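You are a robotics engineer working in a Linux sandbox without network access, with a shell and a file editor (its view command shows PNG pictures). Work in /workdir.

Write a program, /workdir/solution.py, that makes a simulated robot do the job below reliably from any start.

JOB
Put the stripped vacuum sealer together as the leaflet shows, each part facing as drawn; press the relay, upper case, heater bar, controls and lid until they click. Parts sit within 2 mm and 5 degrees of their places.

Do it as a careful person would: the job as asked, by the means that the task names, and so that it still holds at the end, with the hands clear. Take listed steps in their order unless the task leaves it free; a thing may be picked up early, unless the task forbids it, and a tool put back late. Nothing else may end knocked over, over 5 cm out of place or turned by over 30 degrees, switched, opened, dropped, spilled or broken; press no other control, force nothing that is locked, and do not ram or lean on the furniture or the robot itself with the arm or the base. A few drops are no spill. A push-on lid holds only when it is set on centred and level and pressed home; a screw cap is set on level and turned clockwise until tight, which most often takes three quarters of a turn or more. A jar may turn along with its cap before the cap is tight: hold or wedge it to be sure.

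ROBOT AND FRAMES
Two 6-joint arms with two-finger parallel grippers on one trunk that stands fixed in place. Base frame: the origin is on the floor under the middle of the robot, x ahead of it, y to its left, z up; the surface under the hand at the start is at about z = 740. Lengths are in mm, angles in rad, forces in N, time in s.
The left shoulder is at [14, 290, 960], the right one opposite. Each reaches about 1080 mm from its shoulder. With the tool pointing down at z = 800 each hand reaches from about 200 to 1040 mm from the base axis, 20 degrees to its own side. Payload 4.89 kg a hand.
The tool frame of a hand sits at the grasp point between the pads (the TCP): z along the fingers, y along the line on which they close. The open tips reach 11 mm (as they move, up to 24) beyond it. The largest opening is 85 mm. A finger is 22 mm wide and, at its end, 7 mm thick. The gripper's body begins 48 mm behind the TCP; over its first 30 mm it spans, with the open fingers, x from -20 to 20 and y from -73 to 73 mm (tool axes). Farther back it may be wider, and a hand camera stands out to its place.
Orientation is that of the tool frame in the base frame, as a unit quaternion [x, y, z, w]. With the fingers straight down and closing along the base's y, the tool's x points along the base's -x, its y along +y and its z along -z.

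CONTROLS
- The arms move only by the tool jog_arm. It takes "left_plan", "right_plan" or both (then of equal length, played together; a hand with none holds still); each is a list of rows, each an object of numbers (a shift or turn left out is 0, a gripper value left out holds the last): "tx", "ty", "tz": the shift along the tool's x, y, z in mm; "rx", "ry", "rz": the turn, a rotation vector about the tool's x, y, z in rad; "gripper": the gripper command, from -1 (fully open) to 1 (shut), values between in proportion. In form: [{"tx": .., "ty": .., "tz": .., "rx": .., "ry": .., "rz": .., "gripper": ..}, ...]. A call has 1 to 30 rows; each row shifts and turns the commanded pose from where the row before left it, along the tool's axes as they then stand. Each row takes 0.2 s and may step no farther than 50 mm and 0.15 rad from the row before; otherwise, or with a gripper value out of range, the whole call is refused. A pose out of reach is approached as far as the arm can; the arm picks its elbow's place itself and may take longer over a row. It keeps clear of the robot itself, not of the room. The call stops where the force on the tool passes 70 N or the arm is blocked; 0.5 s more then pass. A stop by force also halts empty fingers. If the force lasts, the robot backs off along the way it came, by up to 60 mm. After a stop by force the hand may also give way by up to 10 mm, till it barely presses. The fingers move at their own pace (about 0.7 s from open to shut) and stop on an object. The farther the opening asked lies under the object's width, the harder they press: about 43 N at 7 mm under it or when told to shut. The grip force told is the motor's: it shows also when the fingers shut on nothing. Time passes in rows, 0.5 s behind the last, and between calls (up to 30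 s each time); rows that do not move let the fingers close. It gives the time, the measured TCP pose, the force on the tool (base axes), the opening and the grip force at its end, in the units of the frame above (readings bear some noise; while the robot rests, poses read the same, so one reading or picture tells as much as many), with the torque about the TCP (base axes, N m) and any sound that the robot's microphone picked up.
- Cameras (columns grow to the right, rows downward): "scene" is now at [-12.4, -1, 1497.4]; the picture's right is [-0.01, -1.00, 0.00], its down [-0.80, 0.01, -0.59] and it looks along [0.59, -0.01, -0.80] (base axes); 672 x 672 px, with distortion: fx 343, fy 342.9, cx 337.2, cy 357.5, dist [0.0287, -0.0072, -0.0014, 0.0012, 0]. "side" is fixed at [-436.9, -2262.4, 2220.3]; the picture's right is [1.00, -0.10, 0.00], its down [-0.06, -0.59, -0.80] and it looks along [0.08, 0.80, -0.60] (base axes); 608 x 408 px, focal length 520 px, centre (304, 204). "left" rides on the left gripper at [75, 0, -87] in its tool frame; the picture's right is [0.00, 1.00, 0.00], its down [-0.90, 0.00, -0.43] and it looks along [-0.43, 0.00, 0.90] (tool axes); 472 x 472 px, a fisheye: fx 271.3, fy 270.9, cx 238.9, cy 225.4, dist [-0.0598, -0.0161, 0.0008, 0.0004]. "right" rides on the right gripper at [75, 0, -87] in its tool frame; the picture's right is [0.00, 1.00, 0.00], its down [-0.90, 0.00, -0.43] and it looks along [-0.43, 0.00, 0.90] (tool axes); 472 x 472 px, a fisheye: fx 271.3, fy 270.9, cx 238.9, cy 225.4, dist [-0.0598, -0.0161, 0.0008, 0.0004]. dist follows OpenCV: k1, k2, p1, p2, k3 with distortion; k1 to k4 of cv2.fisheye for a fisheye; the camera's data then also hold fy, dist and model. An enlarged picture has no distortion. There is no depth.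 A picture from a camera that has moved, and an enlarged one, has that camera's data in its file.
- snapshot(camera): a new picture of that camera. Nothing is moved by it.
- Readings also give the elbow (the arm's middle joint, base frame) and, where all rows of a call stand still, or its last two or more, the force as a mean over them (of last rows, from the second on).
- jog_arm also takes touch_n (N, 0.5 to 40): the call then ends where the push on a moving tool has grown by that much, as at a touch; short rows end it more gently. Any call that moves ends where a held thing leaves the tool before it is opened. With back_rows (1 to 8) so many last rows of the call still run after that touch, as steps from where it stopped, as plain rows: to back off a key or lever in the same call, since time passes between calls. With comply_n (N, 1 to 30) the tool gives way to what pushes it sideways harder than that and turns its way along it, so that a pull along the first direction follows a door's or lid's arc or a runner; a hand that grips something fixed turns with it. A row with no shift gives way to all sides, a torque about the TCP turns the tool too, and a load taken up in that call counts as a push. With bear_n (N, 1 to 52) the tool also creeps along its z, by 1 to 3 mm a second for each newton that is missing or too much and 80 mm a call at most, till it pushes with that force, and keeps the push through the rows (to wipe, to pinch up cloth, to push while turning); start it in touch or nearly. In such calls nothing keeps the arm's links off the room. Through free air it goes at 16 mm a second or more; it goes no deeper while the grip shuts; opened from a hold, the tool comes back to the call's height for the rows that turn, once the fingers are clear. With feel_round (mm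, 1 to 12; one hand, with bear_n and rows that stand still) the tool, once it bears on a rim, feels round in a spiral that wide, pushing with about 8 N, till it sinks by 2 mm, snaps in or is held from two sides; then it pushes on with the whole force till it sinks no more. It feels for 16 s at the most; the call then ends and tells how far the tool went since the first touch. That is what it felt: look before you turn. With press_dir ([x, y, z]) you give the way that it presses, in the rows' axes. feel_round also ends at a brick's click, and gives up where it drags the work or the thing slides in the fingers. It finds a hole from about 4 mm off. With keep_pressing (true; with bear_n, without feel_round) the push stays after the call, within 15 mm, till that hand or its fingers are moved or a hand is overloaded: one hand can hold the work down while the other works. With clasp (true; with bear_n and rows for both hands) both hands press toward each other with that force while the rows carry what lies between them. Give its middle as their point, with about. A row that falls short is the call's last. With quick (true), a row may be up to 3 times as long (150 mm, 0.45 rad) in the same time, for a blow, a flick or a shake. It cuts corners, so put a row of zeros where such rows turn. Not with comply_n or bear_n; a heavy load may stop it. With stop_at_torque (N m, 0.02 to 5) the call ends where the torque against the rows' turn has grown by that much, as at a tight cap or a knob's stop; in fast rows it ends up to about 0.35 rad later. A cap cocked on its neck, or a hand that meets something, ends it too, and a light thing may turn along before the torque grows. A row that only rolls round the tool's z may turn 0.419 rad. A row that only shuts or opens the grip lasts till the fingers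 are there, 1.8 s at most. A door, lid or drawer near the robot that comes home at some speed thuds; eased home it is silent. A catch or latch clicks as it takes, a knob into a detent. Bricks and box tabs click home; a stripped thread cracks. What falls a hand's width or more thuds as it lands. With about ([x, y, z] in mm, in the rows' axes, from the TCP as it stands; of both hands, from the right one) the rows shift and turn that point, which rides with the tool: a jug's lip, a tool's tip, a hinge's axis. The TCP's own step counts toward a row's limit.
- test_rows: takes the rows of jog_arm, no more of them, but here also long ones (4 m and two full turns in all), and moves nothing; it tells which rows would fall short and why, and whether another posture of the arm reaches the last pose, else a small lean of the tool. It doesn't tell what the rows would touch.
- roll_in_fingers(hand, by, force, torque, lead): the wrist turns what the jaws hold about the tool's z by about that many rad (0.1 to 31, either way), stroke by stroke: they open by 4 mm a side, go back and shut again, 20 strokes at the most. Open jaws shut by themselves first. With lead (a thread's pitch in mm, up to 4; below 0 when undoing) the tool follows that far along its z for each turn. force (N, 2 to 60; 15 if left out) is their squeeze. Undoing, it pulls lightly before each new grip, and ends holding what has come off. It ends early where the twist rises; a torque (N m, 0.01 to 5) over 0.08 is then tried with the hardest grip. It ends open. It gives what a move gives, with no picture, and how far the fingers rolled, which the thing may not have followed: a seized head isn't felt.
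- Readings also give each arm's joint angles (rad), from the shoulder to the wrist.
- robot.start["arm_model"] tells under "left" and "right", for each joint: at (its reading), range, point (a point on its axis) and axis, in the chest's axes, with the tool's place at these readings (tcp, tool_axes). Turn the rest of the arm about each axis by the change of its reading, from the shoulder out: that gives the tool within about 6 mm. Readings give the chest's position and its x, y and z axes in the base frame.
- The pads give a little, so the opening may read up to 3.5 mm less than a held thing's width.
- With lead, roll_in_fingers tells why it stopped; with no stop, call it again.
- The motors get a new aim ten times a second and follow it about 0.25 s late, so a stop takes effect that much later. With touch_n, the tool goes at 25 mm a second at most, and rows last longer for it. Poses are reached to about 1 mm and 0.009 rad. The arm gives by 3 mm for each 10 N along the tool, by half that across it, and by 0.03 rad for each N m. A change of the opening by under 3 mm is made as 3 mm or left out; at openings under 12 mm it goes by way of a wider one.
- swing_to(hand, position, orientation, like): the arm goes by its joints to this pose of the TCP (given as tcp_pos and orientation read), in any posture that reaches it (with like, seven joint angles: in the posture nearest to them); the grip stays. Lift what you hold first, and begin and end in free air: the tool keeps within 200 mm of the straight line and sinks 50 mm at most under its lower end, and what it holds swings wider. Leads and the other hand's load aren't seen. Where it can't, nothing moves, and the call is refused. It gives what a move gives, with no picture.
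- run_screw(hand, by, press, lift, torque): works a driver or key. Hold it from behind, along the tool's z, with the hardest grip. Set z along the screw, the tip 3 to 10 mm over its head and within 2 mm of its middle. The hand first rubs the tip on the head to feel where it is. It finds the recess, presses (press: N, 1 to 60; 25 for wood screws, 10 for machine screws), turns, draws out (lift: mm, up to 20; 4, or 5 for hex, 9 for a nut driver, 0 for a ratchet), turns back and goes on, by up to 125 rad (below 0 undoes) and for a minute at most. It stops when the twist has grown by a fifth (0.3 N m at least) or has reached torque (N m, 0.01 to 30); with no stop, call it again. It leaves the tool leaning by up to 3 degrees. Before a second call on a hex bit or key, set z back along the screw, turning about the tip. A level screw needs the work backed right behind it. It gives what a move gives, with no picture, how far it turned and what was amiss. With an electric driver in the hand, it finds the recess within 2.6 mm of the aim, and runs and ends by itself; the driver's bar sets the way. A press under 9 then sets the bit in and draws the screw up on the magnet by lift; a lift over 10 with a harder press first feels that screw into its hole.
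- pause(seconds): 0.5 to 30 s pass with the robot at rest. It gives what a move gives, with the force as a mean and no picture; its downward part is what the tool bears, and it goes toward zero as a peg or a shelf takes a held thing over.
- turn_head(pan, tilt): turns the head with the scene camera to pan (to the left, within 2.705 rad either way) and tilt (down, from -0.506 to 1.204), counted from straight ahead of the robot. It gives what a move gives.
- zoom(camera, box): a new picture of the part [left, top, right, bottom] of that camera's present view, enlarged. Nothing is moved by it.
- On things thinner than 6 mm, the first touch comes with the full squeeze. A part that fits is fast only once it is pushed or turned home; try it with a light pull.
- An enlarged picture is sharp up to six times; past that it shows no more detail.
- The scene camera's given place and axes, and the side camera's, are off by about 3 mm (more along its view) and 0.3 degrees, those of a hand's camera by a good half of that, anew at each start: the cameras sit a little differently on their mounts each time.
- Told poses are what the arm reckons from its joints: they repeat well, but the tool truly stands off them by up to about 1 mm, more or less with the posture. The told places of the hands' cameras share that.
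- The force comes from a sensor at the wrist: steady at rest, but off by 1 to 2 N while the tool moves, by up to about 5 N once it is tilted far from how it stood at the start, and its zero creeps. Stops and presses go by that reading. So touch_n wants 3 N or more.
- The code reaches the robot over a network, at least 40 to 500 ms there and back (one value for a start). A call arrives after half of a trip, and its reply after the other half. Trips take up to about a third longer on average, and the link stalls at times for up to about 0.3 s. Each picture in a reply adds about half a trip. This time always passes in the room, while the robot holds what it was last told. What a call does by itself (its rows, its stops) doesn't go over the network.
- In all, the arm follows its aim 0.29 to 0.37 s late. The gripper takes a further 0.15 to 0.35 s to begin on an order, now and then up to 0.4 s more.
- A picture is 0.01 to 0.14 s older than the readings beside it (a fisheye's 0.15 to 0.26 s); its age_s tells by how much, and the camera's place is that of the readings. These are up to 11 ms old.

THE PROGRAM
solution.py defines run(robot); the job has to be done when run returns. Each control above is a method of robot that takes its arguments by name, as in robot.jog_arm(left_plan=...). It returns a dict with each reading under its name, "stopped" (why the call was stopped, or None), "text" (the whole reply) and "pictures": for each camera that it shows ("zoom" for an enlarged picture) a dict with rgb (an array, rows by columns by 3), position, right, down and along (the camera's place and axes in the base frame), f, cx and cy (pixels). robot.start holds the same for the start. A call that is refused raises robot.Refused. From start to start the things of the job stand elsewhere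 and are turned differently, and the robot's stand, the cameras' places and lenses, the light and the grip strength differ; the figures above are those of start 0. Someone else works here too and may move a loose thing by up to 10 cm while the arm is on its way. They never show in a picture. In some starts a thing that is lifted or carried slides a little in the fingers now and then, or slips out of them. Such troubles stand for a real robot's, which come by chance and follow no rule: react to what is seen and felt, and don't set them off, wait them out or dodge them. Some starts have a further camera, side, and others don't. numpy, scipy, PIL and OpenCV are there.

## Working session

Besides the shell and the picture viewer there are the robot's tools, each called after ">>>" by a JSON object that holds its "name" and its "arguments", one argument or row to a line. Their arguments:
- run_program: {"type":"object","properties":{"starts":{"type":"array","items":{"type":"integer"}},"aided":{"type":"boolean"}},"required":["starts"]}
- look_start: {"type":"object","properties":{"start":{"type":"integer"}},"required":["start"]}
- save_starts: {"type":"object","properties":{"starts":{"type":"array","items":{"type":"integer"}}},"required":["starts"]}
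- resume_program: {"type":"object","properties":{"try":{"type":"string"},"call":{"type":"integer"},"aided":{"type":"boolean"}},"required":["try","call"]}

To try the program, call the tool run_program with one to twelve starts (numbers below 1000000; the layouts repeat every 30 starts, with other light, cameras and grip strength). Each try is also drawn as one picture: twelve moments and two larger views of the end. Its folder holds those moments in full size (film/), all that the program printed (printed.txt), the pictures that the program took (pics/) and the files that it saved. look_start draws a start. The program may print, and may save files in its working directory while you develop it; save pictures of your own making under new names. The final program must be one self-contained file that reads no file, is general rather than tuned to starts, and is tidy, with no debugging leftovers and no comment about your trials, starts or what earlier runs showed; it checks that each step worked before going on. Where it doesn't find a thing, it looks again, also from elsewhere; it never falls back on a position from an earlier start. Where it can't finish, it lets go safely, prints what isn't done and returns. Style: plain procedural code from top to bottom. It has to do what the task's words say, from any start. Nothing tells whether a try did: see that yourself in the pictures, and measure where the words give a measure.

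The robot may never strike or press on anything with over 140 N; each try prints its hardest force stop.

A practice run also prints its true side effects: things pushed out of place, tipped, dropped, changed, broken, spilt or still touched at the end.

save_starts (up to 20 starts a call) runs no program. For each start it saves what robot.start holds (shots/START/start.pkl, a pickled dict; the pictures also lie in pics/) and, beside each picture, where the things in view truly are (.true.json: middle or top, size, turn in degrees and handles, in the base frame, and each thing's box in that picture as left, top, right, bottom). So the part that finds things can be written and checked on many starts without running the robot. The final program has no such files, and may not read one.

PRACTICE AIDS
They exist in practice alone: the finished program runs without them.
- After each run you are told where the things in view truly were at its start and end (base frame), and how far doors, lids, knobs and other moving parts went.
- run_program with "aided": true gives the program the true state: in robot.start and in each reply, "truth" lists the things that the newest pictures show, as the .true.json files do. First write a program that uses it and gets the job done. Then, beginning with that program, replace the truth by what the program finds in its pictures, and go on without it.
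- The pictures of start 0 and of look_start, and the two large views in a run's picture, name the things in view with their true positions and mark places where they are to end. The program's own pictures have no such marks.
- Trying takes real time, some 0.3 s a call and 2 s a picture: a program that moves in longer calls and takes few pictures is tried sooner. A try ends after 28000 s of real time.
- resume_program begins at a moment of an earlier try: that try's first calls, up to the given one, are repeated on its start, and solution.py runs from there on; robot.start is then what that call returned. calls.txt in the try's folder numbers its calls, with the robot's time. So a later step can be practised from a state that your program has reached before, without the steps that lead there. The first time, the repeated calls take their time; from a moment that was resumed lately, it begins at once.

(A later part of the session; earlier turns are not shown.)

```bash
cd /workdir && cat src/c_find.py src/d_hand.py
```

```text
# ---------------------------------------------------------------- searching pictures for parts
# A colour is log(red / green) and log(green / blue), their tolerance, and its range of log brightness beside the wood.

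COLOURS = {
    'wood': (0.165, 0.295, 0.05, -1.0, 0.6), 'white': (0.01, 0.02, 0.05, -0.2, 1.2),
    'grey': (-0.02, -0.04, 0.05, -0.7, 0.4), 'metal': (0.01, 0.02, 0.05, -0.7, 0.6),
    'dark': (-0.03, -0.06, 0.06, -1.3, -0.3), 'black': (0.01, -0.01, 0.08, -3.0, -0.7),
    'cream': (0.07, 0.16, 0.045, -0.4, 0.8), 'brown': (0.39, 0.53, 0.1, -1.2, 0.0),
    'red': (0.95, 0.12, 0.25, -1.5, 0.2), 'wine': (0.4, 0.02, 0.18, -2.0, -0.5),
    'orange': (0.6, 0.88, 0.2, -1.2, 0.4), 'yellow': (0.2, 1.3, 0.28, -1.3, 0.4),
    'green': (-0.75, 0.52, 0.25, -1.5, 0.3), 'teal': (-0.65, 0.02, 0.17, -0.9, 0.5),
    'sky': (-0.27, -0.17, 0.09, -0.7, 0.6), 'blue': (-0.6, -0.65, 0.22, -1.2, 0.3),
    'purple': (0.3, -0.6, 0.18, -1.2, 0.4),
}
WAYS = 8
CHANNELS = {name: WAYS + n for n, name in enumerate(COLOURS)}


def tones(rgb):
    red, green, blue = np.log(np.moveaxis(rgb, -1, 0).astype(np.float32) + 4)
    return np.stack([red - green, green - blue, (red + green + blue) / 3], -1)


def colour_cast(rgb, cast=(0, 0), reaches=(0.18, 0.12, 0.08)):
    """The tint of the camera and the light, from the table's colour in a picture."""
    chroma = tones(cv2.blur(rgb, (3, 3)))[::3, ::3, :2].reshape(-1, 2) - COLOURS['wood'][:2]
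    for reach in reaches:
        near = np.linalg.norm(chroma - cast, axis=1) < reach
        cast = np.median(chroma[near], 0) if near.mean() > 0.1 else cast
    return cast


def chart(view, cast, shrink):
    """A smaller copy of a view with maps of its edges, by direction, and of each colour."""
    shrink = max(shrink, 1)
    image, rgb = (cv2.resize(view[k].astype(np.float32), None, fx=1 / shrink, fy=1 / shrink,
                             interpolation=cv2.INTER_AREA) for k in ('image', 'rgb'))
    across, down = (cv2.Sobel(image, cv2.CV_32F, a, 1 - a) / 4 for a in (1, 0))
    whole = (across ** 2 + down ** 2).sum(-1) + 1e-6
    clear = whole / (whole + (2.5 * np.percentile(whole, 40) ** 0.5 + view['grain']) ** 2)
    maps = []
    for angle in np.arange(WAYS) * np.pi / WAYS:
        share = ((float(np.cos(angle)) * across + float(np.sin(angle)) * down) ** 2).sum(-1) / whole
        maps.append(cv2.dilate(clear * share ** 3, np.ones((3, 3), np.uint8)))
    tone = tones(cv2.GaussianBlur(rgb, (0, 0), 0.6))
    light = None
    for first, second, tolerance, darkest, brightest in COLOURS.values():
        off = ((tone[..., 0] - first - cast[0]) ** 2 + (tone[..., 1] - second - cast[1]) ** 2) / tolerance ** 2
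        if light is None:
            wood = (off < 2).astype(np.float32) + 1e-4
            light = tone[..., 2] - cv2.blur(wood * tone[..., 2], (151, 151)) / cv2.blur(wood, (151, 151))
        off += (light - np.clip(light, darkest, brightest)) ** 2 / 0.2 ** 2
        maps.append(1 / (1 + (off / 4) ** 2))
    return dict(frame=view['frame'], f=view['f'] / shrink, centre=(view['centre'] + 0.5) / shrink - 0.5,
                image=image, maps=np.pad(np.array(maps, np.float32), ((0, 0), (1, 1), (1, 1))))


def stencil(model, frame, eye, others=()):
    """What an eye should see of a model: its edge points, coloured points on it, and points just beside it."""
    seen = in_sight(model, frame, eye, others)
    seen = seen[np.linspace(0, len(seen) - 1, min(len(seen), 90)).astype(int)]
    local = carry(inverse(frame), eye)
    aims = model['middle'] + SCATTER[:320, ::2] * (model['size'] + 14 + 0.1 * model['size'][:2].min())
    rays = unit(aims - local)
    reach = strike(model, local[None], rays)
    channels = np.array([CHANNELS.get(solid['colour'], 0) for solid in model['solids']])[reach.argmin(1)]
    on, beside = np.isfinite(reach.min(1)) & (channels > 0), np.isinf(strike(model, local[None], rays, 2.5).min(1))
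    for other, place in others:
        free = ~hidden(other, place, carry(frame, aims), eye)
        on, beside = on & free, beside & free
    on, beside = np.flatnonzero(on)[:70], np.flatnonzero(beside)[:30]
    return dict(seen=seen, on=local + rays[on] * reach[on].min(1, keepdims=True), channels=channels[on],
                beside=aims[beside])


def likeness(sheet, model, frame, marks, shifts):
    """How like the model a chart looks at each shift of its pose: in edges, and in colours on it and round it."""
    seen, channels = marks['seen'], marks['channels']
    if not len(seen) or not len(channels):
        return np.zeros((2, len(shifts)))
    edge = carry(frame, model['points'][seen])
    along = project(sheet, edge + shifts.mean(0) + model['ways'][seen] @ frame[:3, :3].T) - project(
        sheet, edge + shifts.mean(0))
    ways = np.round(np.arctan2(along[:, 0], -along[:, 1]) * WAYS / np.pi).astype(int) % WAYS
    points = np.vstack([edge, carry(frame, marks['on']), carry(frame, marks['beside'])])
    local = (carry(inverse(sheet['frame']), points).T[:, :, None].astype(np.float32)
             + (shifts @ sheet['frame'][:3, :3]).T[:, None].astype(np.float32))
    _, rows, columns = sheet['maps'].shape
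    x, y = (np.clip(local[k] / local[2] * np.float32(sheet['f']) + np.float32(sheet['centre'][k] + 1.5), 0,
                    size - 1).astype(np.int32) for k, size in enumerate((columns, rows)))
    cells = np.split(y * columns + x, np.cumsum([len(seen), len(channels)]))
    maps = sheet['maps'].reshape(len(sheet['maps']), -1)
    counts = np.bincount(channels)
    edges = np.average(maps[ways[:, None], cells[0]], 0, model['weight'][seen])
    colours = np.average(maps[channels[:, None], cells[1]], 0, counts[channels] ** -0.3)
    apart = (maps[CHANNELS['wood']][cells[2]] + 1 - maps[counts.argmax()][cells[2]]).sum(0)
    return np.array([edges, colours * (0.2 + 0.4 * (apart + 1) / (len(cells[2]) + 0.5))])


def search(sheet, model, rest, places, step, others=()):
    """The likeliest poses of a model that rests as given, turned any way, with its middle over one of the places."""
    if not len(places):
        return []
    eye, found = sheet['frame'][:3, 3], []
    span = 2 * np.pi / (model['symmetry'] if rest[2, 2] > 0.9 else 1)
    count = int(np.ceil(span * np.linalg.norm(model['size'][:2]) / 2 / min(1.3 * step, 8)))
    cells = (places[:, :2] - places[:, :2].min(0)) // 220 @ (1, 100)
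    for cell in np.unique(cells):
        spots = places[cells == cell]
        middle = spots.mean(0)
        for n in range(count):
            frame = flat(*middle, span * n / count) @ rest
            if n % max(int(count * 0.4 / span), 1) == 0:
                marks = stencil(model, frame, eye, others)
            scores = likeness(sheet, model, frame, marks, spots - middle).prod(0)
            found += [(scores[k], pose(spots[k] - middle) @ frame) for k in np.argsort(-scores)[:2]]
    found.sort(key=lambda entry: -entry[0])
    kept = []
    for score, frame in found[:300]:
        if score > 0.5 * found[0][0] and not any(alike(model, frame, other, 2.5 * step) for _, other in kept):
            kept.append((score, frame))
    return kept


def twins(model):
    """The turns that leave a model looking as it did."""
    return [flat(0, 0, 0, 2 * np.pi * n / model['symmetry']) for n in range(model['symmetry'])]


def alike(model, frame, other, within_mm):
    corners = model['middle'] + model['size'] * np.array([(1, 1, 1), (-1, -1, 1), (1, -1, -1)]) / 2
    return any(np.linalg.norm(carry(frame @ twin, corners) - carry(other, corners), axis=1).max() < within_mm
               for twin in twins(model))


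def resting(model, turn=(0, 0, 0)):
    """The pose of a turned model that lies on the level z = 0 with its middle over the origin."""
    frame = pose(axes=spin(turn))
    return pose([*-carry(frame, model['middle'])[:2], -carry(frame, model['corners'])[:, 2].min()]) @ frame


def sightings(view, sheet, model, rests, places, step, others=(), most=6):
    """Search, fit the best finds and rate them: (rating, pose), the best first."""
    rough = sorted((find for rest in rests for find in search(sheet, model, rest, places, step, others)),
                   key=lambda entry: -entry[0])
    found = []
    for _, frame in rough[:most]:
        frame, merit = fit([view], model, frame, (5, 5, 1e-4, 1e-4, 1e-4, 0.2), step * np.array(
            [0.6, 0.5, 0.35, 0.25, 0.15, 0.08, 0.05]), others)
        marks = stencil(model, frame, view['frame'][:3, 3], others)
        found.append((merit * likeness(sheet, model, frame, marks, np.zeros((1, 3)))[1, 0], frame))
    return sorted(found, key=lambda entry: -entry[0])


def corner_cuts(view, model, frame, way):
    """Seen from straight above, how many more millimetres are cut off a block's corners at one end than at the other."""
    axes = np.array([way, np.cross(UP, way)])
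    corners = box_corners(model, frame)
    half = np.ptp(corners @ axes.T, axis=0) / 2
    steps = np.stack(np.meshgrid(*(np.arange(-h - 3, h + 3, 0.1) for h in half)), -1)
    middle = np.r_[corners.mean(0)[:2], corners[:, 2].max() - 1]
    chroma = sample(tones(cv2.GaussianBlur(view['rgb'], (0, 0), 1.2))[..., :2], project(view, middle + steps @ axes))
    beyond = (np.abs(steps) - half).max(-1)
    own, table = (np.linalg.norm(chroma - np.median(chroma[zone], 0), axis=-1) for zone in (beyond < -1, beyond > 1.5))
    inside = cv2.morphologyEx(((own < table) & (beyond < 1.5)).astype(np.uint8), cv2.MORPH_OPEN, np.ones((5, 5)))
    reach = (steps[inside > 0] @ np.array([(1, 0), (1, 1), (1, -1), (-1, 0), (-1, 1), (-1, -1)]).T).max(0, initial=0)
    return reach @ (2, -1, -1, -2, 1, 1)


def foot_found(view, model, frame):
    """A plain block fills the same room in several poses; only its foot is chamfered. Gives the pose that the view shows."""
    poses = [frame @ nudge(np.eye(4), model['middle'], np.r_[0, 0, 0, turn.as_rotvec()]) for turn in Rotation.create_group('O')
             if np.abs(np.abs(turn.apply(model['size'])) - model['size']).max() < 1]
    lying = [(corner_cuts(view, model, other, -other[:3, 2]), other) for other in poses if abs(other[2, 2]) < 0.5]
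    standing = [(0.8, other) for other in [frame] * int(frame[2, 2] < -0.5) + poses if other[2, 2] > 0.5 or other is frame]
    return max(standing + lying, key=lambda entry: entry[0])[1]


def grid(low, high, step, z):
    x, y = np.meshgrid(np.arange(low[0], high[0] + step / 2, step), np.arange(low[1], high[1] + step / 2, step))
    return np.column_stack([x.ravel(), y.ravel(), np.full(x.size, z)])


def likely_places(sheet, model, places):
    """Those places that have enough of the model's colours about them."""
    width = np.sort(model['size'])[1]
    side = int(1.5 * width / pixel_size(sheet, places.mean(0))) | 1
    colours = sheet['maps'][[CHANNELS[c] for c in {solid['colour'] for solid in model['solids']} if c]].max(0)
    share = look_up(cv2.blur(colours, (side, side)), project(sheet, places + model['middle'] * (0, 0, 1)) + 1)
    return places[share > (0.4 if width > 100 else 0.15)]


def mosaic(tiles):
    """One picture out of enlarged pictures that a camera took from one place."""
    f = tiles[0]['f']
    corners = np.array([(np.array([[0.5], [len(t['rgb']) - 1]]) - (t['cx'], t['cy'])) * f / t['f'] for t in tiles])
    low, high = corners[:, 0].min(0), corners[:, 1].max(0)
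    size = tuple(int(n) for n in high - low)
    canvas = np.zeros(size[::-1] + (3,), np.uint8)
    for tile in tiles:
        scale = f / tile['f']
        warp = np.column_stack([np.eye(2) * scale, (0.5 - np.array([tile['cx'], tile['cy']])) * scale - low])
        cv2.warpAffine(tile['rgb'], warp, size, canvas, borderMode=cv2.BORDER_TRANSPARENT)
    return dict(tiles[0], rgb=canvas, cx=0.5 - low[0], cy=0.5 - low[1])


# ---------------------------------------------------------------- the hand and arm
# The hand's shape is given in its tool frame.

SIDE = {'left': 1, 'right': -1}
TURN_STEP = np.radians(0.5)
BALL = unit(box_points(np.zeros(3), np.ones(3), 0.9))
PAD_WIDTH, PAD_LENGTH, PAD_THICK, PAD_CORNER = 21.8, 37.2, 6.62, 4.6


def tip(opening):
    """How far the fingertips reach beyond the TCP."""
    return np.sqrt(57.5 ** 2 - (opening / 2 - 5.6) ** 2) - 33.2


def hand_boxes(opening):
    """Pads, their backs, knuckles, links, palm, body and camera, each as (x, y, length, width, low, high)."""
    end, half = tip(opening), opening / 2
    finger = [(PAD_WIDTH, half, half + PAD_THICK, end - PAD_LENGTH, end),
              (15, half + PAD_THICK, half + 13.5, end - 38, end - 8),
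              (27, half + 3, half + 34, end - 55, end - 38), (38, 0.6 * half + 3, 70, -100, end - 55)]
    return ([(0, s * (inner + outer) / 2, length, outer - inner, low, high)
             for s in (-1, 1) for length, inner, outer, low, high in finger]
            + [(0, 0, 40, 60, -92, -48), (0, 0, 76, 76, -200, -92), (80, 0, 38, 30, -125, -83)])


@lru_cache(64)
def hand_model(opening):
    """The fingers, with those edges of the pads that the hand's camera sees."""
    x, end, root = PAD_WIDTH / 2, tip(opening), tip(opening) - PAD_LENGTH
    bend, rim = end - PAD_CORNER, end - 0.725 * PAD_CORNER
    pieces = [block(*box, drawn=False) for box in hand_boxes(opening)[:-2]]
    for s in (-1, 1):
        inner, layer, outer = s * (opening / 2 + np.array([0, 1.6, PAD_THICK]))
        pieces += [lines([(x, y, root), (x, y, bend)], False, (1, 0, 0)) for y in (inner, layer, outer)]
        pieces += 3 * [lines([(x, inner, z), (x, outer, z)], False, (1, 0, 0)) for z in (root, rim)]
        pieces += [lines([(x - PAD_CORNER, inner, end), (PAD_CORNER - x, inner, end)], False, (0, -s, 0)),
                   lines([(-x, inner, bend), (-x, inner, root)], False, (0, -s, 0))]
    return shape(pieces)


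@lru_cache(64)
def hand_points(opening):
    return np.vstack([box_points(np.array([x, y, (low + high) / 2]), np.array([length, width, high - low]),
                                 8 if high > 0 else 25) for x, y, length, width, low, high in hand_boxes(opening)])


def tool_pose(place, yaw, tilt=0.0):
    """A pose with the fingers down, closing along a level line; a positive tilt raises the camera's side."""
    return pose(place, spin((0, 0, yaw)) @ np.diag([-1.0, 1, -1]) @ spin((0, tilt, 0)))


def yaw_and_tilt(frame):
    return np.arctan2(-frame[0, 1], frame[1, 1]), np.arctan2(frame[2, 0], -frame[2, 2])


def wrist(hand, frame):
    """For a tool pose: the wrist's three joints, how far the arm is stretched, and the last joint's roll."""
    base = np.array([60, 420 * SIDE[hand], 960])
    outer = frame[:3, 3] - 242 * frame[:3, 2]
    out = (outer - base)[:2]
    heading = np.arctan2(out[1], out[0]) + SIDE[hand] * np.arcsin(133.3 / max(np.linalg.norm(out), 134))
    across = np.array([-np.sin(heading), np.cos(heading), 0])
    axis = unit(np.cross(frame[:3, 2], across))
    inner = outer - 100 * axis
    forearm = inner + 133.3 * SIDE[hand] * across
    return dict(joints=np.array([outer, inner, forearm]), stretch=np.linalg.norm(forearm - base),
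                roll=np.arctan2(-axis @ frame[:3, 1], -axis @ frame[:3, 0]))


def wrist_points(hand, frame):
    return (wrist(hand, frame)['joints'][:, None] + 75 * BALL).reshape(-1, 3)


def between(hand, start, end, pace, turn):
    """Evenly spaced poses up to the end pose; the yaw goes round the way that the wrist allows."""
    (yaw, tilt), (last_yaw, last_tilt) = yaw_and_tilt(start), yaw_and_tilt(end)
    swing = wrap(last_yaw - yaw)
    swing += 2 * np.pi * np.round((wrist(hand, end)['roll'] - wrist(hand, start)['roll'] - swing) / (2 * np.pi))
    shift = end[:3, 3] - start[:3, 3]
    count = int(max(np.linalg.norm(shift) / pace, np.hypot(swing, last_tilt - tilt) / turn)) + 1
    return [tool_pose(start[:3, 3] + share * shift, yaw + share * swing, tilt + share * (last_tilt - tilt))
            for share in np.arange(1, count) / count] + [end]


def rows_through(hand, start, frames, pace, turn):
    path = [start]
    for frame in frames:
        path += between(hand, path[-1], frame, pace, turn)
    steps = [inverse(a) @ b for a, b in zip(path, path[1:])]
    return [dict(zip(('tx', 'ty', 'tz', 'rx', 'ry', 'rz'), map(float, np.r_[step[:3, 3], spin_of(step)])))
            for step in steps]


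# ---------------------------------------------------------------- moving and looking
# The job is a dict that holds the robot, its newest readings and all that has been found out.


class Hitch(Exception):
    """A step did not come off and has to be taken again."""


def here(job, hand):
    return pose(job['read'][hand + '_tcp_pos'], Rotation.from_quat(job['read'][hand + '_orientation']).as_matrix())


def aimed(job, hand):
    """The hand's pose, with the orientation that it was last given unless it has strayed from that."""
    now = here(job, hand)
    if np.linalg.norm(spin_of(job['aim'][hand].T @ now[:3, :3])) > 0.025:
        job['aim'][hand] = now[:3, :3]
    return pose(now[:3, 3], job['aim'][hand])


def width(job, hand):
    return job['read'][hand + '_width']


def raised(frame, by):
    return flat(0, 0, by) @ frame


def jog(job, hand, rows, **options):
    """Play the rows; tells why they were stopped, if they were."""
    for first in range(0, len(rows), 30):
        reply = job['robot'].jog_arm(**{hand + '_plan': rows[first:first + 30]}, **options)
        job['read'].update(reply)
        job['clicks'] += any(line.startswith('heard') and ('snap' in line or 'click' in line)
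                             for line in reply['text'].splitlines())
        if reply['stopped']:
            return reply['stopped']
    return None


def finger_row(opening):
    return dict(gripper=float(np.clip(1 - opening / 42.5, -1, 1)))


def grip(job, hand, opening):
    jog(job, hand, [finger_row(opening)])


def move(job, hand, frames, opening=None, pace=45, settle=False, **options):
    rows = rows_through(hand, aimed(job, hand), frames, pace, 0.13)
    if opening is not None:
        rows[0].update(finger_row(opening))
    stopped = jog(job, hand, rows + [{}] * (2 * settle), **options)
    if not stopped:
        job['aim'][hand] = frames[-1][:3, :3]
    return stopped


def shift(job, hand, by, **options):
    """Go straight by whole millimetres, which is the step in which the arm settles."""
    return move(job, hand, [pose(np.round(by)) @ aimed(job, hand)], **options)


def trim(job, hand, frame, point=(0, 0, 0), **options):
    """A small move to a pose in the arm's own steps, which brings a point of the tool frame nearest to its place."""
    now, start = here(job, hand), aimed(job, hand)
    turn = spin(np.round(spin_of(frame @ inverse(now)) / TURN_STEP) * TURN_STEP)
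    by = carry(frame, point) - turn @ now[:3, :3] @ point - now[:3, 3]
    return move(job, hand, [pose(start[:3, 3] + np.round(by), turn @ start[:3, :3])], **options)


def lens_pixels(lens, camera, points):
    """Where points lie in a camera's whole, distorted picture."""
    local = carry(inverse(camera), points).reshape(-1, 1, 3)
    local[..., 2] = np.maximum(local[..., 2], 1)
    matrix = np.array([[lens['f'], 0, lens['cx']], [0, lens.get('fy', lens['f']), lens['cy']], [0, 0, 1]])
    model = cv2.fisheye if lens.get('model') == 'fisheye' else cv2
    bend = np.array(lens.get('dist', np.zeros(4)), float)
    return model.projectPoints(local, np.zeros(3), np.zeros(3), matrix, bend)[0][:, 0]


def enlarge(job, camera, middle, side):
    size = np.array(job['lens'][camera]['rgb'].shape[1::-1])
    side = int(np.clip(side, size.min() / 6 + 1, 0.72 * size.min()))
    left, top = (int(n) for n in np.clip(middle - side / 2, 0, size - side))
    return job['robot'].zoom(camera=camera, box=[left, top, left + side, top + side])['pictures']['zoom']


def look(job, hand, points, margin):
    """An enlarged view from the hand's camera that takes in the points and a margin round them."""
    camera = here(job, hand) @ job['mount'][hand]
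    spread = np.vstack([points + margin * way for way in np.array([(1, 0, 0), (-1, 0, 0), (0, 1, 0), (0, -1, 0)])])
    lens = job['lens'][hand]
    pixels = np.clip(lens_pixels(lens, camera, spread), 0, lens['rgb'].shape[1::-1])
    low, high = pixels.min(0), pixels.max(0)
    return make_view(enlarge(job, hand, (low + high) / 2, max(high - low)), camera)


def is_long(model):
    return model['size'][0] > 150


def study(job, hand, model, frame, margin):
    """Enlarged views of a part: of all of it and, if it is long, of the end under the camera."""
    corners = box_corners(model, frame)
    nearest = np.argsort(np.linalg.norm(corners - (here(job, hand) @ job['mount'][hand])[:3, 3], axis=1))[:4]
    return [look(job, hand, corners, margin)] + ([look(job, hand, corners[nearest], 18)] if is_long(model) else [])


def fingers(job, hand):
    return hand_model(width(job, hand)), here(job, hand)


def calibrate(job, hand):
    """Find where the hand's camera truly sits by looking at the pads, and its tint by looking at the table."""
    picture = job['lens'][hand] = job['robot'].snapshot(camera=hand)['pictures'][hand]
    job['mount'][hand] = told = inverse(here(job, hand)) @ camera_frame(picture)
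    job['cast'][hand] = colour_cast(picture['rgb'][40:240, 100:-100])
    model, tool = fingers(job, hand)
    views = [look(job, hand, carry(tool, model['points'][s * model['points'][:, 1] > 0]), 5) for s in (-1, 1)]
    found, merit = refine(views, model, tool, (5, 5, 6, 0.004, 0.004, 0.004))
    if merit > 0.7:
        job['mount'][hand] = inverse(found) @ tool @ told
    return merit > 0.7
```

```bash
cd /workdir && cat src/e_table.py src/f_pick.py
```

```text
# ---------------------------------------------------------------- what lies on the table
# A thing is a dict with its kind and its pose, which is None while it is lost.

TABLE = 740.0
NEAR, FAR, CELL = np.array([220, -700]), np.array([1080, 760]), 4
PARKS = {'high': (470, 330, 1220), 'aside': (420, 660, 1030)}
QUARTER = np.pi / 2
USUAL_TURN = {'relay': (QUARTER, 0, 0), 'catch': (0, QUARTER, 0)}


def sides(model):
    """The ways in which a part may come to rest after a fall; the broad ones land as they were carried."""
    if is_long(model) and model['size'][1] > 30:
        return [resting(model)]
    turns = [(0, 0, 0), (QUARTER, 0, 0), (2 * QUARTER, 0, 0)] + [(-QUARTER, 0, 0)] * (model['symmetry'] == 1)
    return [resting(model, turn) for turn in turns + [(0, QUARTER, 0)] * bool(model['size'][0] < 50)]


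def model_of(job, thing):
    return job['built'] if thing is job['case'] else MODELS[thing['kind']]


def middle_of(job, thing):
    return carry(thing['pose'], model_of(job, thing)['middle'])


def placed_things(job, but=None):
    return [thing for thing in [job['case'], *job['loose']] if thing is not but and thing['pose'] is not None]


def gaps(model, frame, points):
    """How far points lie outside a model's bounding box."""
    return (np.abs(carry(inverse(frame), points) - model['middle']) - model['size'] / 2).max(-1)


def true_gaps(model, frame, points):
    """The same, but for near points how far they lie outside the model itself."""
    result = gaps(model, frame, points)
    near = carry(inverse(frame), points[result < 7])
    beyond = near @ model['planes'][:, :3].T - model['planes'][:, 3]
    result[result < 7] = np.maximum.reduceat(beyond, model['starts'], 1).min(1)
    return result


def clutter_under(job, points):
    return look_up(job['clutter'], (points[..., :2] + job['slant'] - NEAR) / CELL)


def crowding(job, points, but=None):
    """How much points run into or come near other things; 0 where they are well clear."""
    cost = np.clip(TABLE + clutter_under(job, points) + 5 - points[:, 2], 0, 40)
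    cost = 0.4 * cost[clutter_under(job, points) > 0].sum() + 20 * np.maximum(TABLE + 0.5 - points[:, 2], 0).sum()
    for thing in placed_things(job, but):
        cost += 0.05 * (np.clip(7 - true_gaps(model_of(job, thing), thing['pose'], points), 0, 12) ** 2).sum()
    return cost


def strain(job, hand, frame):
    """How near a tool pose brings the arm to its limits or its wrist to the table; 0 where it is at ease."""
    arm, points = wrist(hand, frame), wrist_points(hand, frame)
    low = (TABLE + 30 + clutter_under(job, points) - points[:, 2]).max()
    near_trunk = 250 - np.linalg.norm(arm['joints'][:, :2], axis=1).min()
    return (5 * max(arm['stretch'] - 795, 190 - arm['stretch'], near_trunk, 0) + 4 * max(low, 0)
            + 2000 * max(abs(arm['roll']) - 2.8, 0))


def skyline(job, points):
    """The height of whatever stands under or just beside each point."""
    heights = TABLE + clutter_under(job, points)
    for thing in placed_things(job):
        corners = box_corners(model_of(job, thing), thing['pose'])
        level = np.column_stack([points[:, :2], np.full(len(points), corners[:, 2].mean())])
        over = gaps(model_of(job, thing), thing['pose'], level) < 15
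        heights[over] = np.maximum(heights[over], corners[:, 2].max())
    return heights


def holding(job, hand):
    return job['load'] is not None and job['load']['hand'] == hand


def bulk(job, hand, opening):
    """Points round the hand and what it holds, in the tool frame."""
    if not holding(job, hand):
        return hand_points(opening)
    model = job['load']['model']
    return np.vstack([hand_points(job['load']['span'] + 14),
                      carry(job['load']['held'], box_points(model['middle'], model['size'], 12))])


def travel(job, hand, frames, **options):
    """A move through what should be free air."""
    for path in (frames, frames[-1:]):
        stopped = move(job, hand, path, **options)
        if stopped:
            break
        if np.linalg.norm(here(job, hand)[:3, 3] - frames[-1][:3, 3]) < 3:
            return
    job['shunned'].append((hand, frames[-1]))
    raise Hitch(f'the {hand} hand ' + ('was stopped on its way' if stopped else 'did not reach its aim'))


def flight(job, hand, end):
    """The present pose and an end pose, both raised as far as needed to go from one to the other over everything."""
    start, points, gap = aimed(job, hand), bulk(job, hand, 70), 12 if holding(job, hand) else 25
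    level = 0
    for frame in [start, *between(hand, start, end, 25, 0.25)]:
        swept = np.vstack([carry(frame, points), wrist_points(hand, frame)])
        level = max(level, frame[2, 3] + (skyline(job, swept) - swept[:, 2]).max() + gap)
    return [raised(frame, max(level - frame[2, 3], 0)) for frame in (start, end)]


def park(job, hand, place):
    if job['parked'].get(hand) != place:
        x, y, z = PARKS[place]
        end = tool_pose((x, SIDE[hand] * y, z), 0)
        up, over = flight(job, hand, tool_pose((*end[:2, 3], TABLE + 200), 0))
        part_way = pose((*(0.6 * up[:2, 3] + 0.4 * end[:2, 3]), max(up[2, 3], over[2, 3])), up[:3, :3])
        move(job, hand, [up, part_way, end], None if holding(job, hand) else 70, settle=True)
        job['parked'][hand] = place


def take_turn(job, hand):
    """Get the other hand out of this one's way."""
    for other in SIDE:
        if other != hand:
            park(job, other, 'aside')
    job['parked'][hand] = None


def hover(job, hand, tool, opening=70, slow=0):
    """Go over everything to a pose. The last part, where something may be in the way, is felt."""
    take_turn(job, hand)
    points = carry(tool, bulk(job, hand, opening))
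    slow = max((TABLE + np.maximum(clutter_under(job, points), 40) + 8 - points[:, 2]).max(), slow)
    above = raised(tool, slow)
    travel(job, hand, [*flight(job, hand, above), above], opening=opening, settle=True)
    if slow > 0:
        travel(job, hand, [tool], pace=4, settle=True, touch_n=8)


def head_view(job):
    """The whole table as the head's camera sees it."""
    lens = job['lens']['scene']
    pixels = lens_pixels(lens, camera_frame(lens), [(x, y, TABLE) for x in (NEAR[0], FAR[0]) for y in (NEAR[1], FAR[1])])
    low, high = np.maximum(pixels.min(0), 0), np.minimum(pixels.max(0), lens['rgb'].shape[1::-1])
    side = max((high - low) / (4, 2)) + 4
    columns, rows = (np.linspace(low[k] + side / 2, high[k] - side / 2, n) for k, n in enumerate((4, 2)))
    picture = mosaic([enlarge(job, 'scene', np.array([x, y]), side) for y in rows for x in columns])
    return make_view(picture, pose((*-job['slant'], 0)) @ camera_frame(picture))


def map_clutter(job, view, sheet):
    """Bound the height of all that is neither bare table nor a known part. Only leaflets, which lean back, are tall."""
    strange = (sheet['maps'][CHANNELS['wood'], 1:-1, 1:-1] < 0.25).astype(np.uint8)
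    for thing in placed_things(job):
        corners = box_corners(model_of(job, thing), thing['pose'], 5)
        cv2.fillConvexPoly(strange, cv2.convexHull(project(sheet, corners).astype(np.int32)), 0)
    strange = cv2.morphologyEx(strange, cv2.MORPH_OPEN, np.ones((3, 3), np.uint8))
    strange = cv2.morphologyEx(strange, cv2.MORPH_CLOSE, np.ones((5, 5), np.uint8))
    cells = grid(NEAR, FAR, CELL, TABLE).reshape(-1, (FAR[0] - NEAR[0]) // CELL + 1, 3) - (*job['slant'], 0)
    layers = np.cumprod([look_up(strange, project(sheet, cells + (0, 0, z))) for z in range(0, 270, 10)], 0)
    count = np.cumsum(layers[0], 1)
    depth = CELL * (count - np.maximum.accumulate(np.where(layers[0], 0, count), 1))
    heights = np.minimum(10 * layers.sum(0), np.maximum(1.7 * depth, 140)).astype(np.float32)
    job['clutter'] = cv2.dilate(heights, np.ones((3, 3), np.uint8))


def survey(job, place='high', wanted=None):
    """With the arms parked, see whether the known things still lie where they did, and search for the others.
    The wanted thing is searched for on any of its sides."""
    for hand in SIDE:
        park(job, hand, place)
    view = head_view(job)
    sheet = chart(view, job['cast'].setdefault('scene', colour_cast(view['rgb'])), 2)
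    places = grid(NEAR + 30, FAR - 30, 4, TABLE)
    finds = []
    for thing in [job['case'], *job['loose']]:
        if job['load'] and thing is job['load']['thing']:
            continue
        model, found = model_of(job, thing), []
        step = 4 if model['size'][:2].min() < 100 else 8
        if thing['pose'] is not None:
            middle = middle_of(job, thing)
            rest = pose((-middle[0], -middle[1], -TABLE)) @ thing['pose']
            found = sightings(view, sheet, model, [rest], grid(middle - 12, middle + 12, step, TABLE), step, most=4)
        if not found or found[0][0] < 0.4:
            rests = sides(model) if thing is wanted else [resting(model, USUAL_TURN.get(thing['kind'], (0, 0, 0)))]
            likely = likely_places(sheet, model, places[(places[:, :2] % step < 4).all(1)])
            found += sightings(view, sheet, model, rests, likely, step, most=10)
        spots = [spot for kind, spot in job['refuted'] if kind == thing['kind']]
        finds += [(rating * 0.55 ** sum(gaps(model, frame, spot) < 5 for spot in spots), thing, frame)
                  for rating, frame in found]
    for thing in placed_things(job):
        thing['pose'] = None
    for rating, thing, frame in sorted(finds, key=lambda find: -find[0]):
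        model = model_of(job, thing)
        middle = carry(frame, model['middle'])
        taken = any(gaps(model_of(job, other), other['pose'], middle) < 3 or gaps(model, frame, middle_of(job, other)) < 3
                    for other in placed_things(job))
        if thing['pose'] is None and rating > 0.2 and not taken:
            thing.update({'pose': frame, 'rating': rating, 'any side': thing is wanted})
    map_clutter(job, view, sheet)


# ---------------------------------------------------------------- choosing a grasp
# A hold on an upright part: the place of the fingertips (x, y, z), their turn in quarters, and the width between them.
# A plan is a dict: the hand, the tool's pose in the part's frame, the width, the opening, and what the grasp is for.

KEY_HOLDS = [(0, 0, 8, 0, 14), (0, 0, 8, 1, 20)]
HOLDS = {
    'valve': [(0, 0, 15, 0, 18), (0, 0, 15, 1, 22)], 'pump': [(22, 0, 17, 0, 27.6)],
    'transformer': [(0, 0, 20, 1, 46), (0, 0, 17, 0, 35.6)], 'pipe': [(0, 0, 5, 0, 10)],
    'filter': [(0, 0, 9, n / 3, 18) for n in range(6)], 'relay': [(0, 0, 9, 0, 15), (0, 0, 9, 1, 20)],
    'board': [(0, 0, 6, 0, 24)], 'upper case': [(0, 40.5, 25, 0, 51)],
    'tray': [(0, 0, 7.5, 0, 16)], 'heater': [(0, 0, 8.5, 0, 10)], 'gasket': [(0, 0, 6, 0, 36)],
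    'knob': [(0, 0, 4, n / 3, 24) for n in range(6)], 'catch': [(0, 0, 10, 0, 24), (0, 0, 10, 1, 12)],
    'display': [(0, 0, 8, 0, 20), (0, 0, 8, 1, 44)], 'green key': KEY_HOLDS, 'orange key': KEY_HOLDS,
    'blue key': KEY_HOLDS, 'lid': [(0, 0, 17, 0, 56)],
}
DETOUR = 40


def upright(frame):
    return frame[2, 2] > 0.9


def heading(way):
    return np.arctan2(way[1], way[0])


def grasp_pose(tips, yaw, tilt, span):
    return tool_pose(tips, yaw, tilt) @ pose((0, 0, -tip(span)))


def level_axes(model, frame):
    """The axes of a resting part that lie level, each way round, with the part's width across them."""
    axes = [k for k in range(3) if abs(frame[2, k]) < 0.5]
    return [(s * unit(frame[:3, k] * (1, 1, 0)), model['size'][other]) for k, other in (axes[:2], axes[1::-1])
            for s in (-1, 1)]


def seating_grasps(kind, frame):
    return [(frame @ grasp_pose((x, y, z), (quarters + flip) * QUARTER, 0, span), span)
            for x, y, z, quarters, span in HOLDS[kind] for flip in (0, 2)]


def turning_grasps(kind, frame):
    """Slanted grasps from which a quarter turn of the hand about its closing line stands the part up."""
    model, grasps = MODELS[kind], []
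    middle = carry(frame, model['middle'])
    for way, span in level_axes(model, frame):
        if span < 74 and (way @ frame[:3, 2] > 0.7 or frame[2, 2] < -0.7):
            foot, low = (box_corners(model, frame) @ np.column_stack([way, UP])).min(0)
            for yaw, tilt in ((heading(-way), -0.62), (heading(way), QUARTER - 0.62)):
                sine, cosine = abs(np.sin(tilt)), np.cos(tilt)
                out = max(foot + 1.2 + PAD_WIDTH / 2 * cosine - middle @ way, -6 * sine)
                up = max(low + 1.2 + PAD_WIDTH / 2 * sine - middle[2], -6 * cosine)
                grasps.append((grasp_pose(middle + out * way + up * UP, yaw, tilt, span), span))
    return grasps


def fetching_grasps(kind, frame):
    """Any grasps, leaning ones too, by which the part can be brought to a better place."""
    model = MODELS[kind]
    middle = carry(frame, model['middle'])
    low, top = np.sort(box_corners(model, frame)[:, 2])[[0, -1]] + (1.5, 0)
    holds = [(carry(tool, (0, 0, tip(span))), yaw_and_tilt(tool)[0], span) for tool, span in seating_grasps(kind, frame)]
    if not upright(frame):
        holds = [(np.r_[middle[:2], top - 8], heading(way), span) for way, span in level_axes(model, frame) if span < 74]
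    return [(grasp_pose((*tips[:2], max(tips[2] - 3 * abs(tilt), low + PAD_WIDTH / 2 * abs(tilt))), yaw, tilt, span), span)
            for tips, yaw, span in holds for tilt in (0, -0.4, 0.4)]


def unease(job, hand, tool):
    """What speaks against a tool pose: strain, reaching across, and earlier mishaps near it."""
    mishaps = sum(other == hand and np.linalg.norm((frame - tool)[:2, 3]) < 40 and np.trace(
        frame[:3, :3].T @ tool[:3, :3]) > 2.9 for other, frame in job['shunned'])
    return (max(strain(job, hand, tool), strain(job, hand, raised(tool, 70))) + 30 * mishaps
            + 0.02 * max(100 - SIDE[hand] * tool[1, 3], 0) + abs(wrist(hand, tool)['roll']))


def homes(job, seat):
    """The poses in which a part is at home on its seat."""
    return [job['case']['pose'] @ pose(seat['place']) @ twin for twin in twins(MODELS[seat['kind']])[::-1]]


def plans(job, thing, frame, seat, hands, fetching=False):
    """The ways to take up a part that lies at the given pose, the best first."""
    purpose, grasps = ('seat', seating_grasps) if upright(frame) else ('turn', turning_grasps)
    if fetching:
        purpose, grasps = 'fetch', fetching_grasps
    found = []
    for tool, span in grasps(thing['kind'], frame):
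        crowded, opening = min((crowding(job, carry(tool, hand_points(span + room)), thing) + cost, span + room)
                               for room, cost in ((14, 0), (7, 3)))
        hold = inverse(frame) @ tool
        for hand in hands:
            cost = crowded + unease(job, hand, tool) + (DETOUR + 10 * abs(yaw_and_tilt(tool)[1])) * fetching
            if purpose == 'seat':
                cost += min(unease(job, hand, home @ hold) for home in homes(job, seat))
            found.append(dict(cost=cost, hand=hand, hold=hold, span=span, opening=opening, purpose=purpose))
    return sorted(found, key=lambda plan: plan['cost'])


def best_plan(job, thing, seat, hands):
    found = plans(job, thing, thing['pose'], seat, hands)[:1]
    if not found or found[0]['cost'] > DETOUR:
        found += plans(job, thing, thing['pose'], seat, hands, True)[:1]
    if not found:
        lose(job, thing, 'lies so that it cannot be gripped')
    return min(found, key=lambda plan: plan['cost'])


# ---------------------------------------------------------------- taking parts up and putting them down

SQUEEZE = {'gasket': 6}
PLAIN = ('relay', 'catch', 'filter', 'knob', 'green key', 'orange key', 'blue key')


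def lose(job, thing, why):
    thing['pose'] = None
    raise Hitch(f'the {thing["kind"]} {why}')


def locate(job, hand, thing, reach):
    """Find a thing with the hand's camera, within reach of where it is thought to lie."""
    model, middle = model_of(job, thing), middle_of(job, thing)
    others = [fingers(job, hand)] + ([] if thing is job['case'] else [(job['built'], job['case']['pose'])])
    view = look(job, hand, box_corners(model, thing['pose']), reach + 6)
    step = np.clip(model['size'][:2].min() / 8, 1.6, 4)
    cast = colour_cast(view['rgb'], job['cast'][hand], (0.12, 0.08))
    sheet = chart(view, cast, step / 1.6 / pixel_size(view, middle))
    rests = [pose((-middle[0], -middle[1], -TABLE)) @ thing['pose']]
    if thing.pop('any side', False):
        rests = sides(model)
    places = grid(middle - reach, middle + reach, step, TABLE)
    if reach > 30:
        places = likely_places(sheet, model, places)
    found = sightings(view, sheet, model, rests, places, step, others)
    if not found or found[0][0] < 0.16:
        job['refuted'].append((thing['kind'], middle))
        job['shunned'].append((hand, here(job, hand)))
        lose(job, thing, 'is not where it was seen')
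    if np.abs(carry(found[0][1], model['middle']) - middle)[:2].max() > 30:
        thing['pose'] = found[0][1]
        raise Hitch(f'the {thing["kind"]} has been moved')
    views = study(job, hand, model, found[0][1], 4)
    doubt = (7 if is_long(model) else 3, 3, 0, 0, 0, 8 / model['size'].max())
    thing['pose'], _ = max((refine(views, model, frame, doubt, others, spin((0, 0, heading(frame[:3, 0]))))
                            for rating, frame in found[:3] if rating > 0.6 * found[0][0]), key=lambda entry: entry[1])
    return views[0]


def vantage(job, hand, thing, grasp):
    """A pose near a grasp from which the camera looks straight down on a part, or on one end of a long part."""
    model = MODELS[thing['kind']]
    if is_long(model):
        return raised(grasp, 110)
    top = np.r_[middle_of(job, thing)[:2], box_corners(model, thing['pose'])[:, 2].max()]
    tools = {turn: tool_pose(top + (55 + 0.2 * model['size'].max()) * UP, yaw_and_tilt(grasp)[0] + turn)
             @ pose(-job['mount'][hand][:3, 3] * (1, 1, 0)) for turn in np.arange(-6, 6) * np.pi / 6}
    return tools[min(tools, key=lambda turn: unease(job, hand, tools[turn]) + 2 * abs(turn)
                     + crowding(job, carry(raised(tools[turn], -10), hand_points(70))))]


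def gripped(job):
    """The held part's pose."""
    return here(job, job['load']['hand']) @ job['load']['held']


def take(job, thing, seat):
    """Look at a part from above, grip it and note how it sits in the fingers."""
    plan = best_plan(job, thing, seat, SIDE)
    hand = plan['hand']
    hover(job, hand, vantage(job, hand, thing, thing['pose'] @ plan['hold']))
    view = locate(job, hand, thing, 20 if MODELS[thing['kind']]['size'][0] < 60 else 45)
    if thing['kind'] in PLAIN:
        aside = (middle_of(job, thing) - view['frame'][:3, 3]) * (1, 1, 0)
        if np.linalg.norm(aside) > 4:
            travel(job, hand, [pose(aside) @ aimed(job, hand)], settle=True)
            view = locate(job, hand, thing, 8)
        thing['pose'] = foot_found(view, MODELS[thing['kind']], thing['pose'])
    plan = best_plan(job, thing, seat, [hand])
    tool, span = thing['pose'] @ plan['hold'], plan['span']
    hover(job, hand, tool, plan['opening'], 40)
    grip(job, hand, max(span - SQUEEZE.get(thing['kind'], 10), 0))
    if not span - 4.8 < width(job, hand) < span + 2.5:
        job['shunned'].append((hand, tool))
        grip(job, hand, plan['opening'])
        raise Hitch(f'the fingers missed the {thing["kind"]}')
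    model = shape(gasket(width(job, hand) / 36)) if thing['kind'] == 'gasket' else MODELS[thing['kind']]
    tool = here(job, hand)
    slip = inverse(tool) @ thing['pose'] @ plan['hold']
    squared = tool @ pose(slip[:3, 3] * (1, 0, 1), spin(spin_of(slip) * (0, 1, 0))) @ inverse(plan['hold'])
    frame, merit = refine(study(job, hand, model, squared, 4), model, squared, (3, 0.8, 0, 0, 0, 0.012),
                          [fingers(job, hand), (job['built'], job['case']['pose'])], spin((0, 0, yaw_and_tilt(tool)[0])))
    job['load'] = dict(plan, thing=thing, model=model, held=inverse(tool) @ frame, merit=merit, width=width(job, hand))
    thing['pose'] = None
    return plan


def release(job, room):
    load = job['load']
    load['thing']['pose'] = gripped(job)
    grip(job, load['hand'], load['span'] + room)
    job['load'] = None


def free_spots(job, model, near):
    """Places on the table with room round them for a part and the fingers, those near a point first."""
    spots = grid((320, -450), (720, 450), 25, TABLE)
    turns = np.arange(16) * np.pi / 8
    ring = np.column_stack([np.cos(turns), np.sin(turns), 0 * turns])
    taken = sum((skyline(job, (spots[:, None] + radius * ring).reshape(-1, 3)) > TABLE).reshape(len(spots), -1).sum(1)
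                * 60 / radius for radius in np.arange(10, model['size'].max() / 2 + 75, 15))
    chosen = []
    for spot in spots[np.argsort(taken + 0.01 * np.linalg.norm(spots - near, axis=1))]:
        if len(chosen) < 5 and all(np.linalg.norm(spot - other) > 90 for other in chosen):
            chosen.append(spot)
    return chosen


def put_down(job, seat, stand_up=False):
    """Set the held part on a free place from which it is easy to take again."""
    load = job['load']
    hand, thing, model = load['hand'], load['thing'], MODELS[load['thing']['kind']]
    axes = gripped(job)[:3, :3]
    if stand_up:
        tool = here(job, hand)
        axes = spin(tool[:3, 1] * -np.sign(yaw_and_tilt(tool)[1]) * QUARTER) @ axes
    top = axes[:, np.abs(axes[2]).argmax()]
    rest = resting(model, spin_of(spin(np.cross(top * np.sign(top[2]), UP)) @ axes))
    points = bulk(job, hand, None)
    options = []
    for spot in free_spots(job, model, job['case']['pose'][:3, 3] + (-60, 200 * SIDE[hand], 0)):
        for yaw in np.arange(12) * np.pi / 6:
            frame = flat(*spot, yaw) @ rest
            tool = frame @ inverse(load['held'])
            options.append((crowding(job, carry(raised(tool, 1), points)) + unease(job, hand, tool), frame))
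    options = sorted(options, key=lambda option: option[0])[:24]
    frame = min(options, key=lambda option: option[0] + sum(
        plan['cost'] for plan in plans(job, thing, option[1], seat, SIDE)[:1]))[1]
    tool = frame @ inverse(load['held'])
    hover(job, hand, raised(tool, 14), None)
    move(job, hand, [raised(tool, -8)], pace=1, touch_n=4)
    release(job, 14)
    thing['pose'] = pose(np.r_[middle_of(job, thing)[:2] - carry(frame, model['middle'])[:2], 0]) @ frame
    shift(job, hand, 45 * UP)
```

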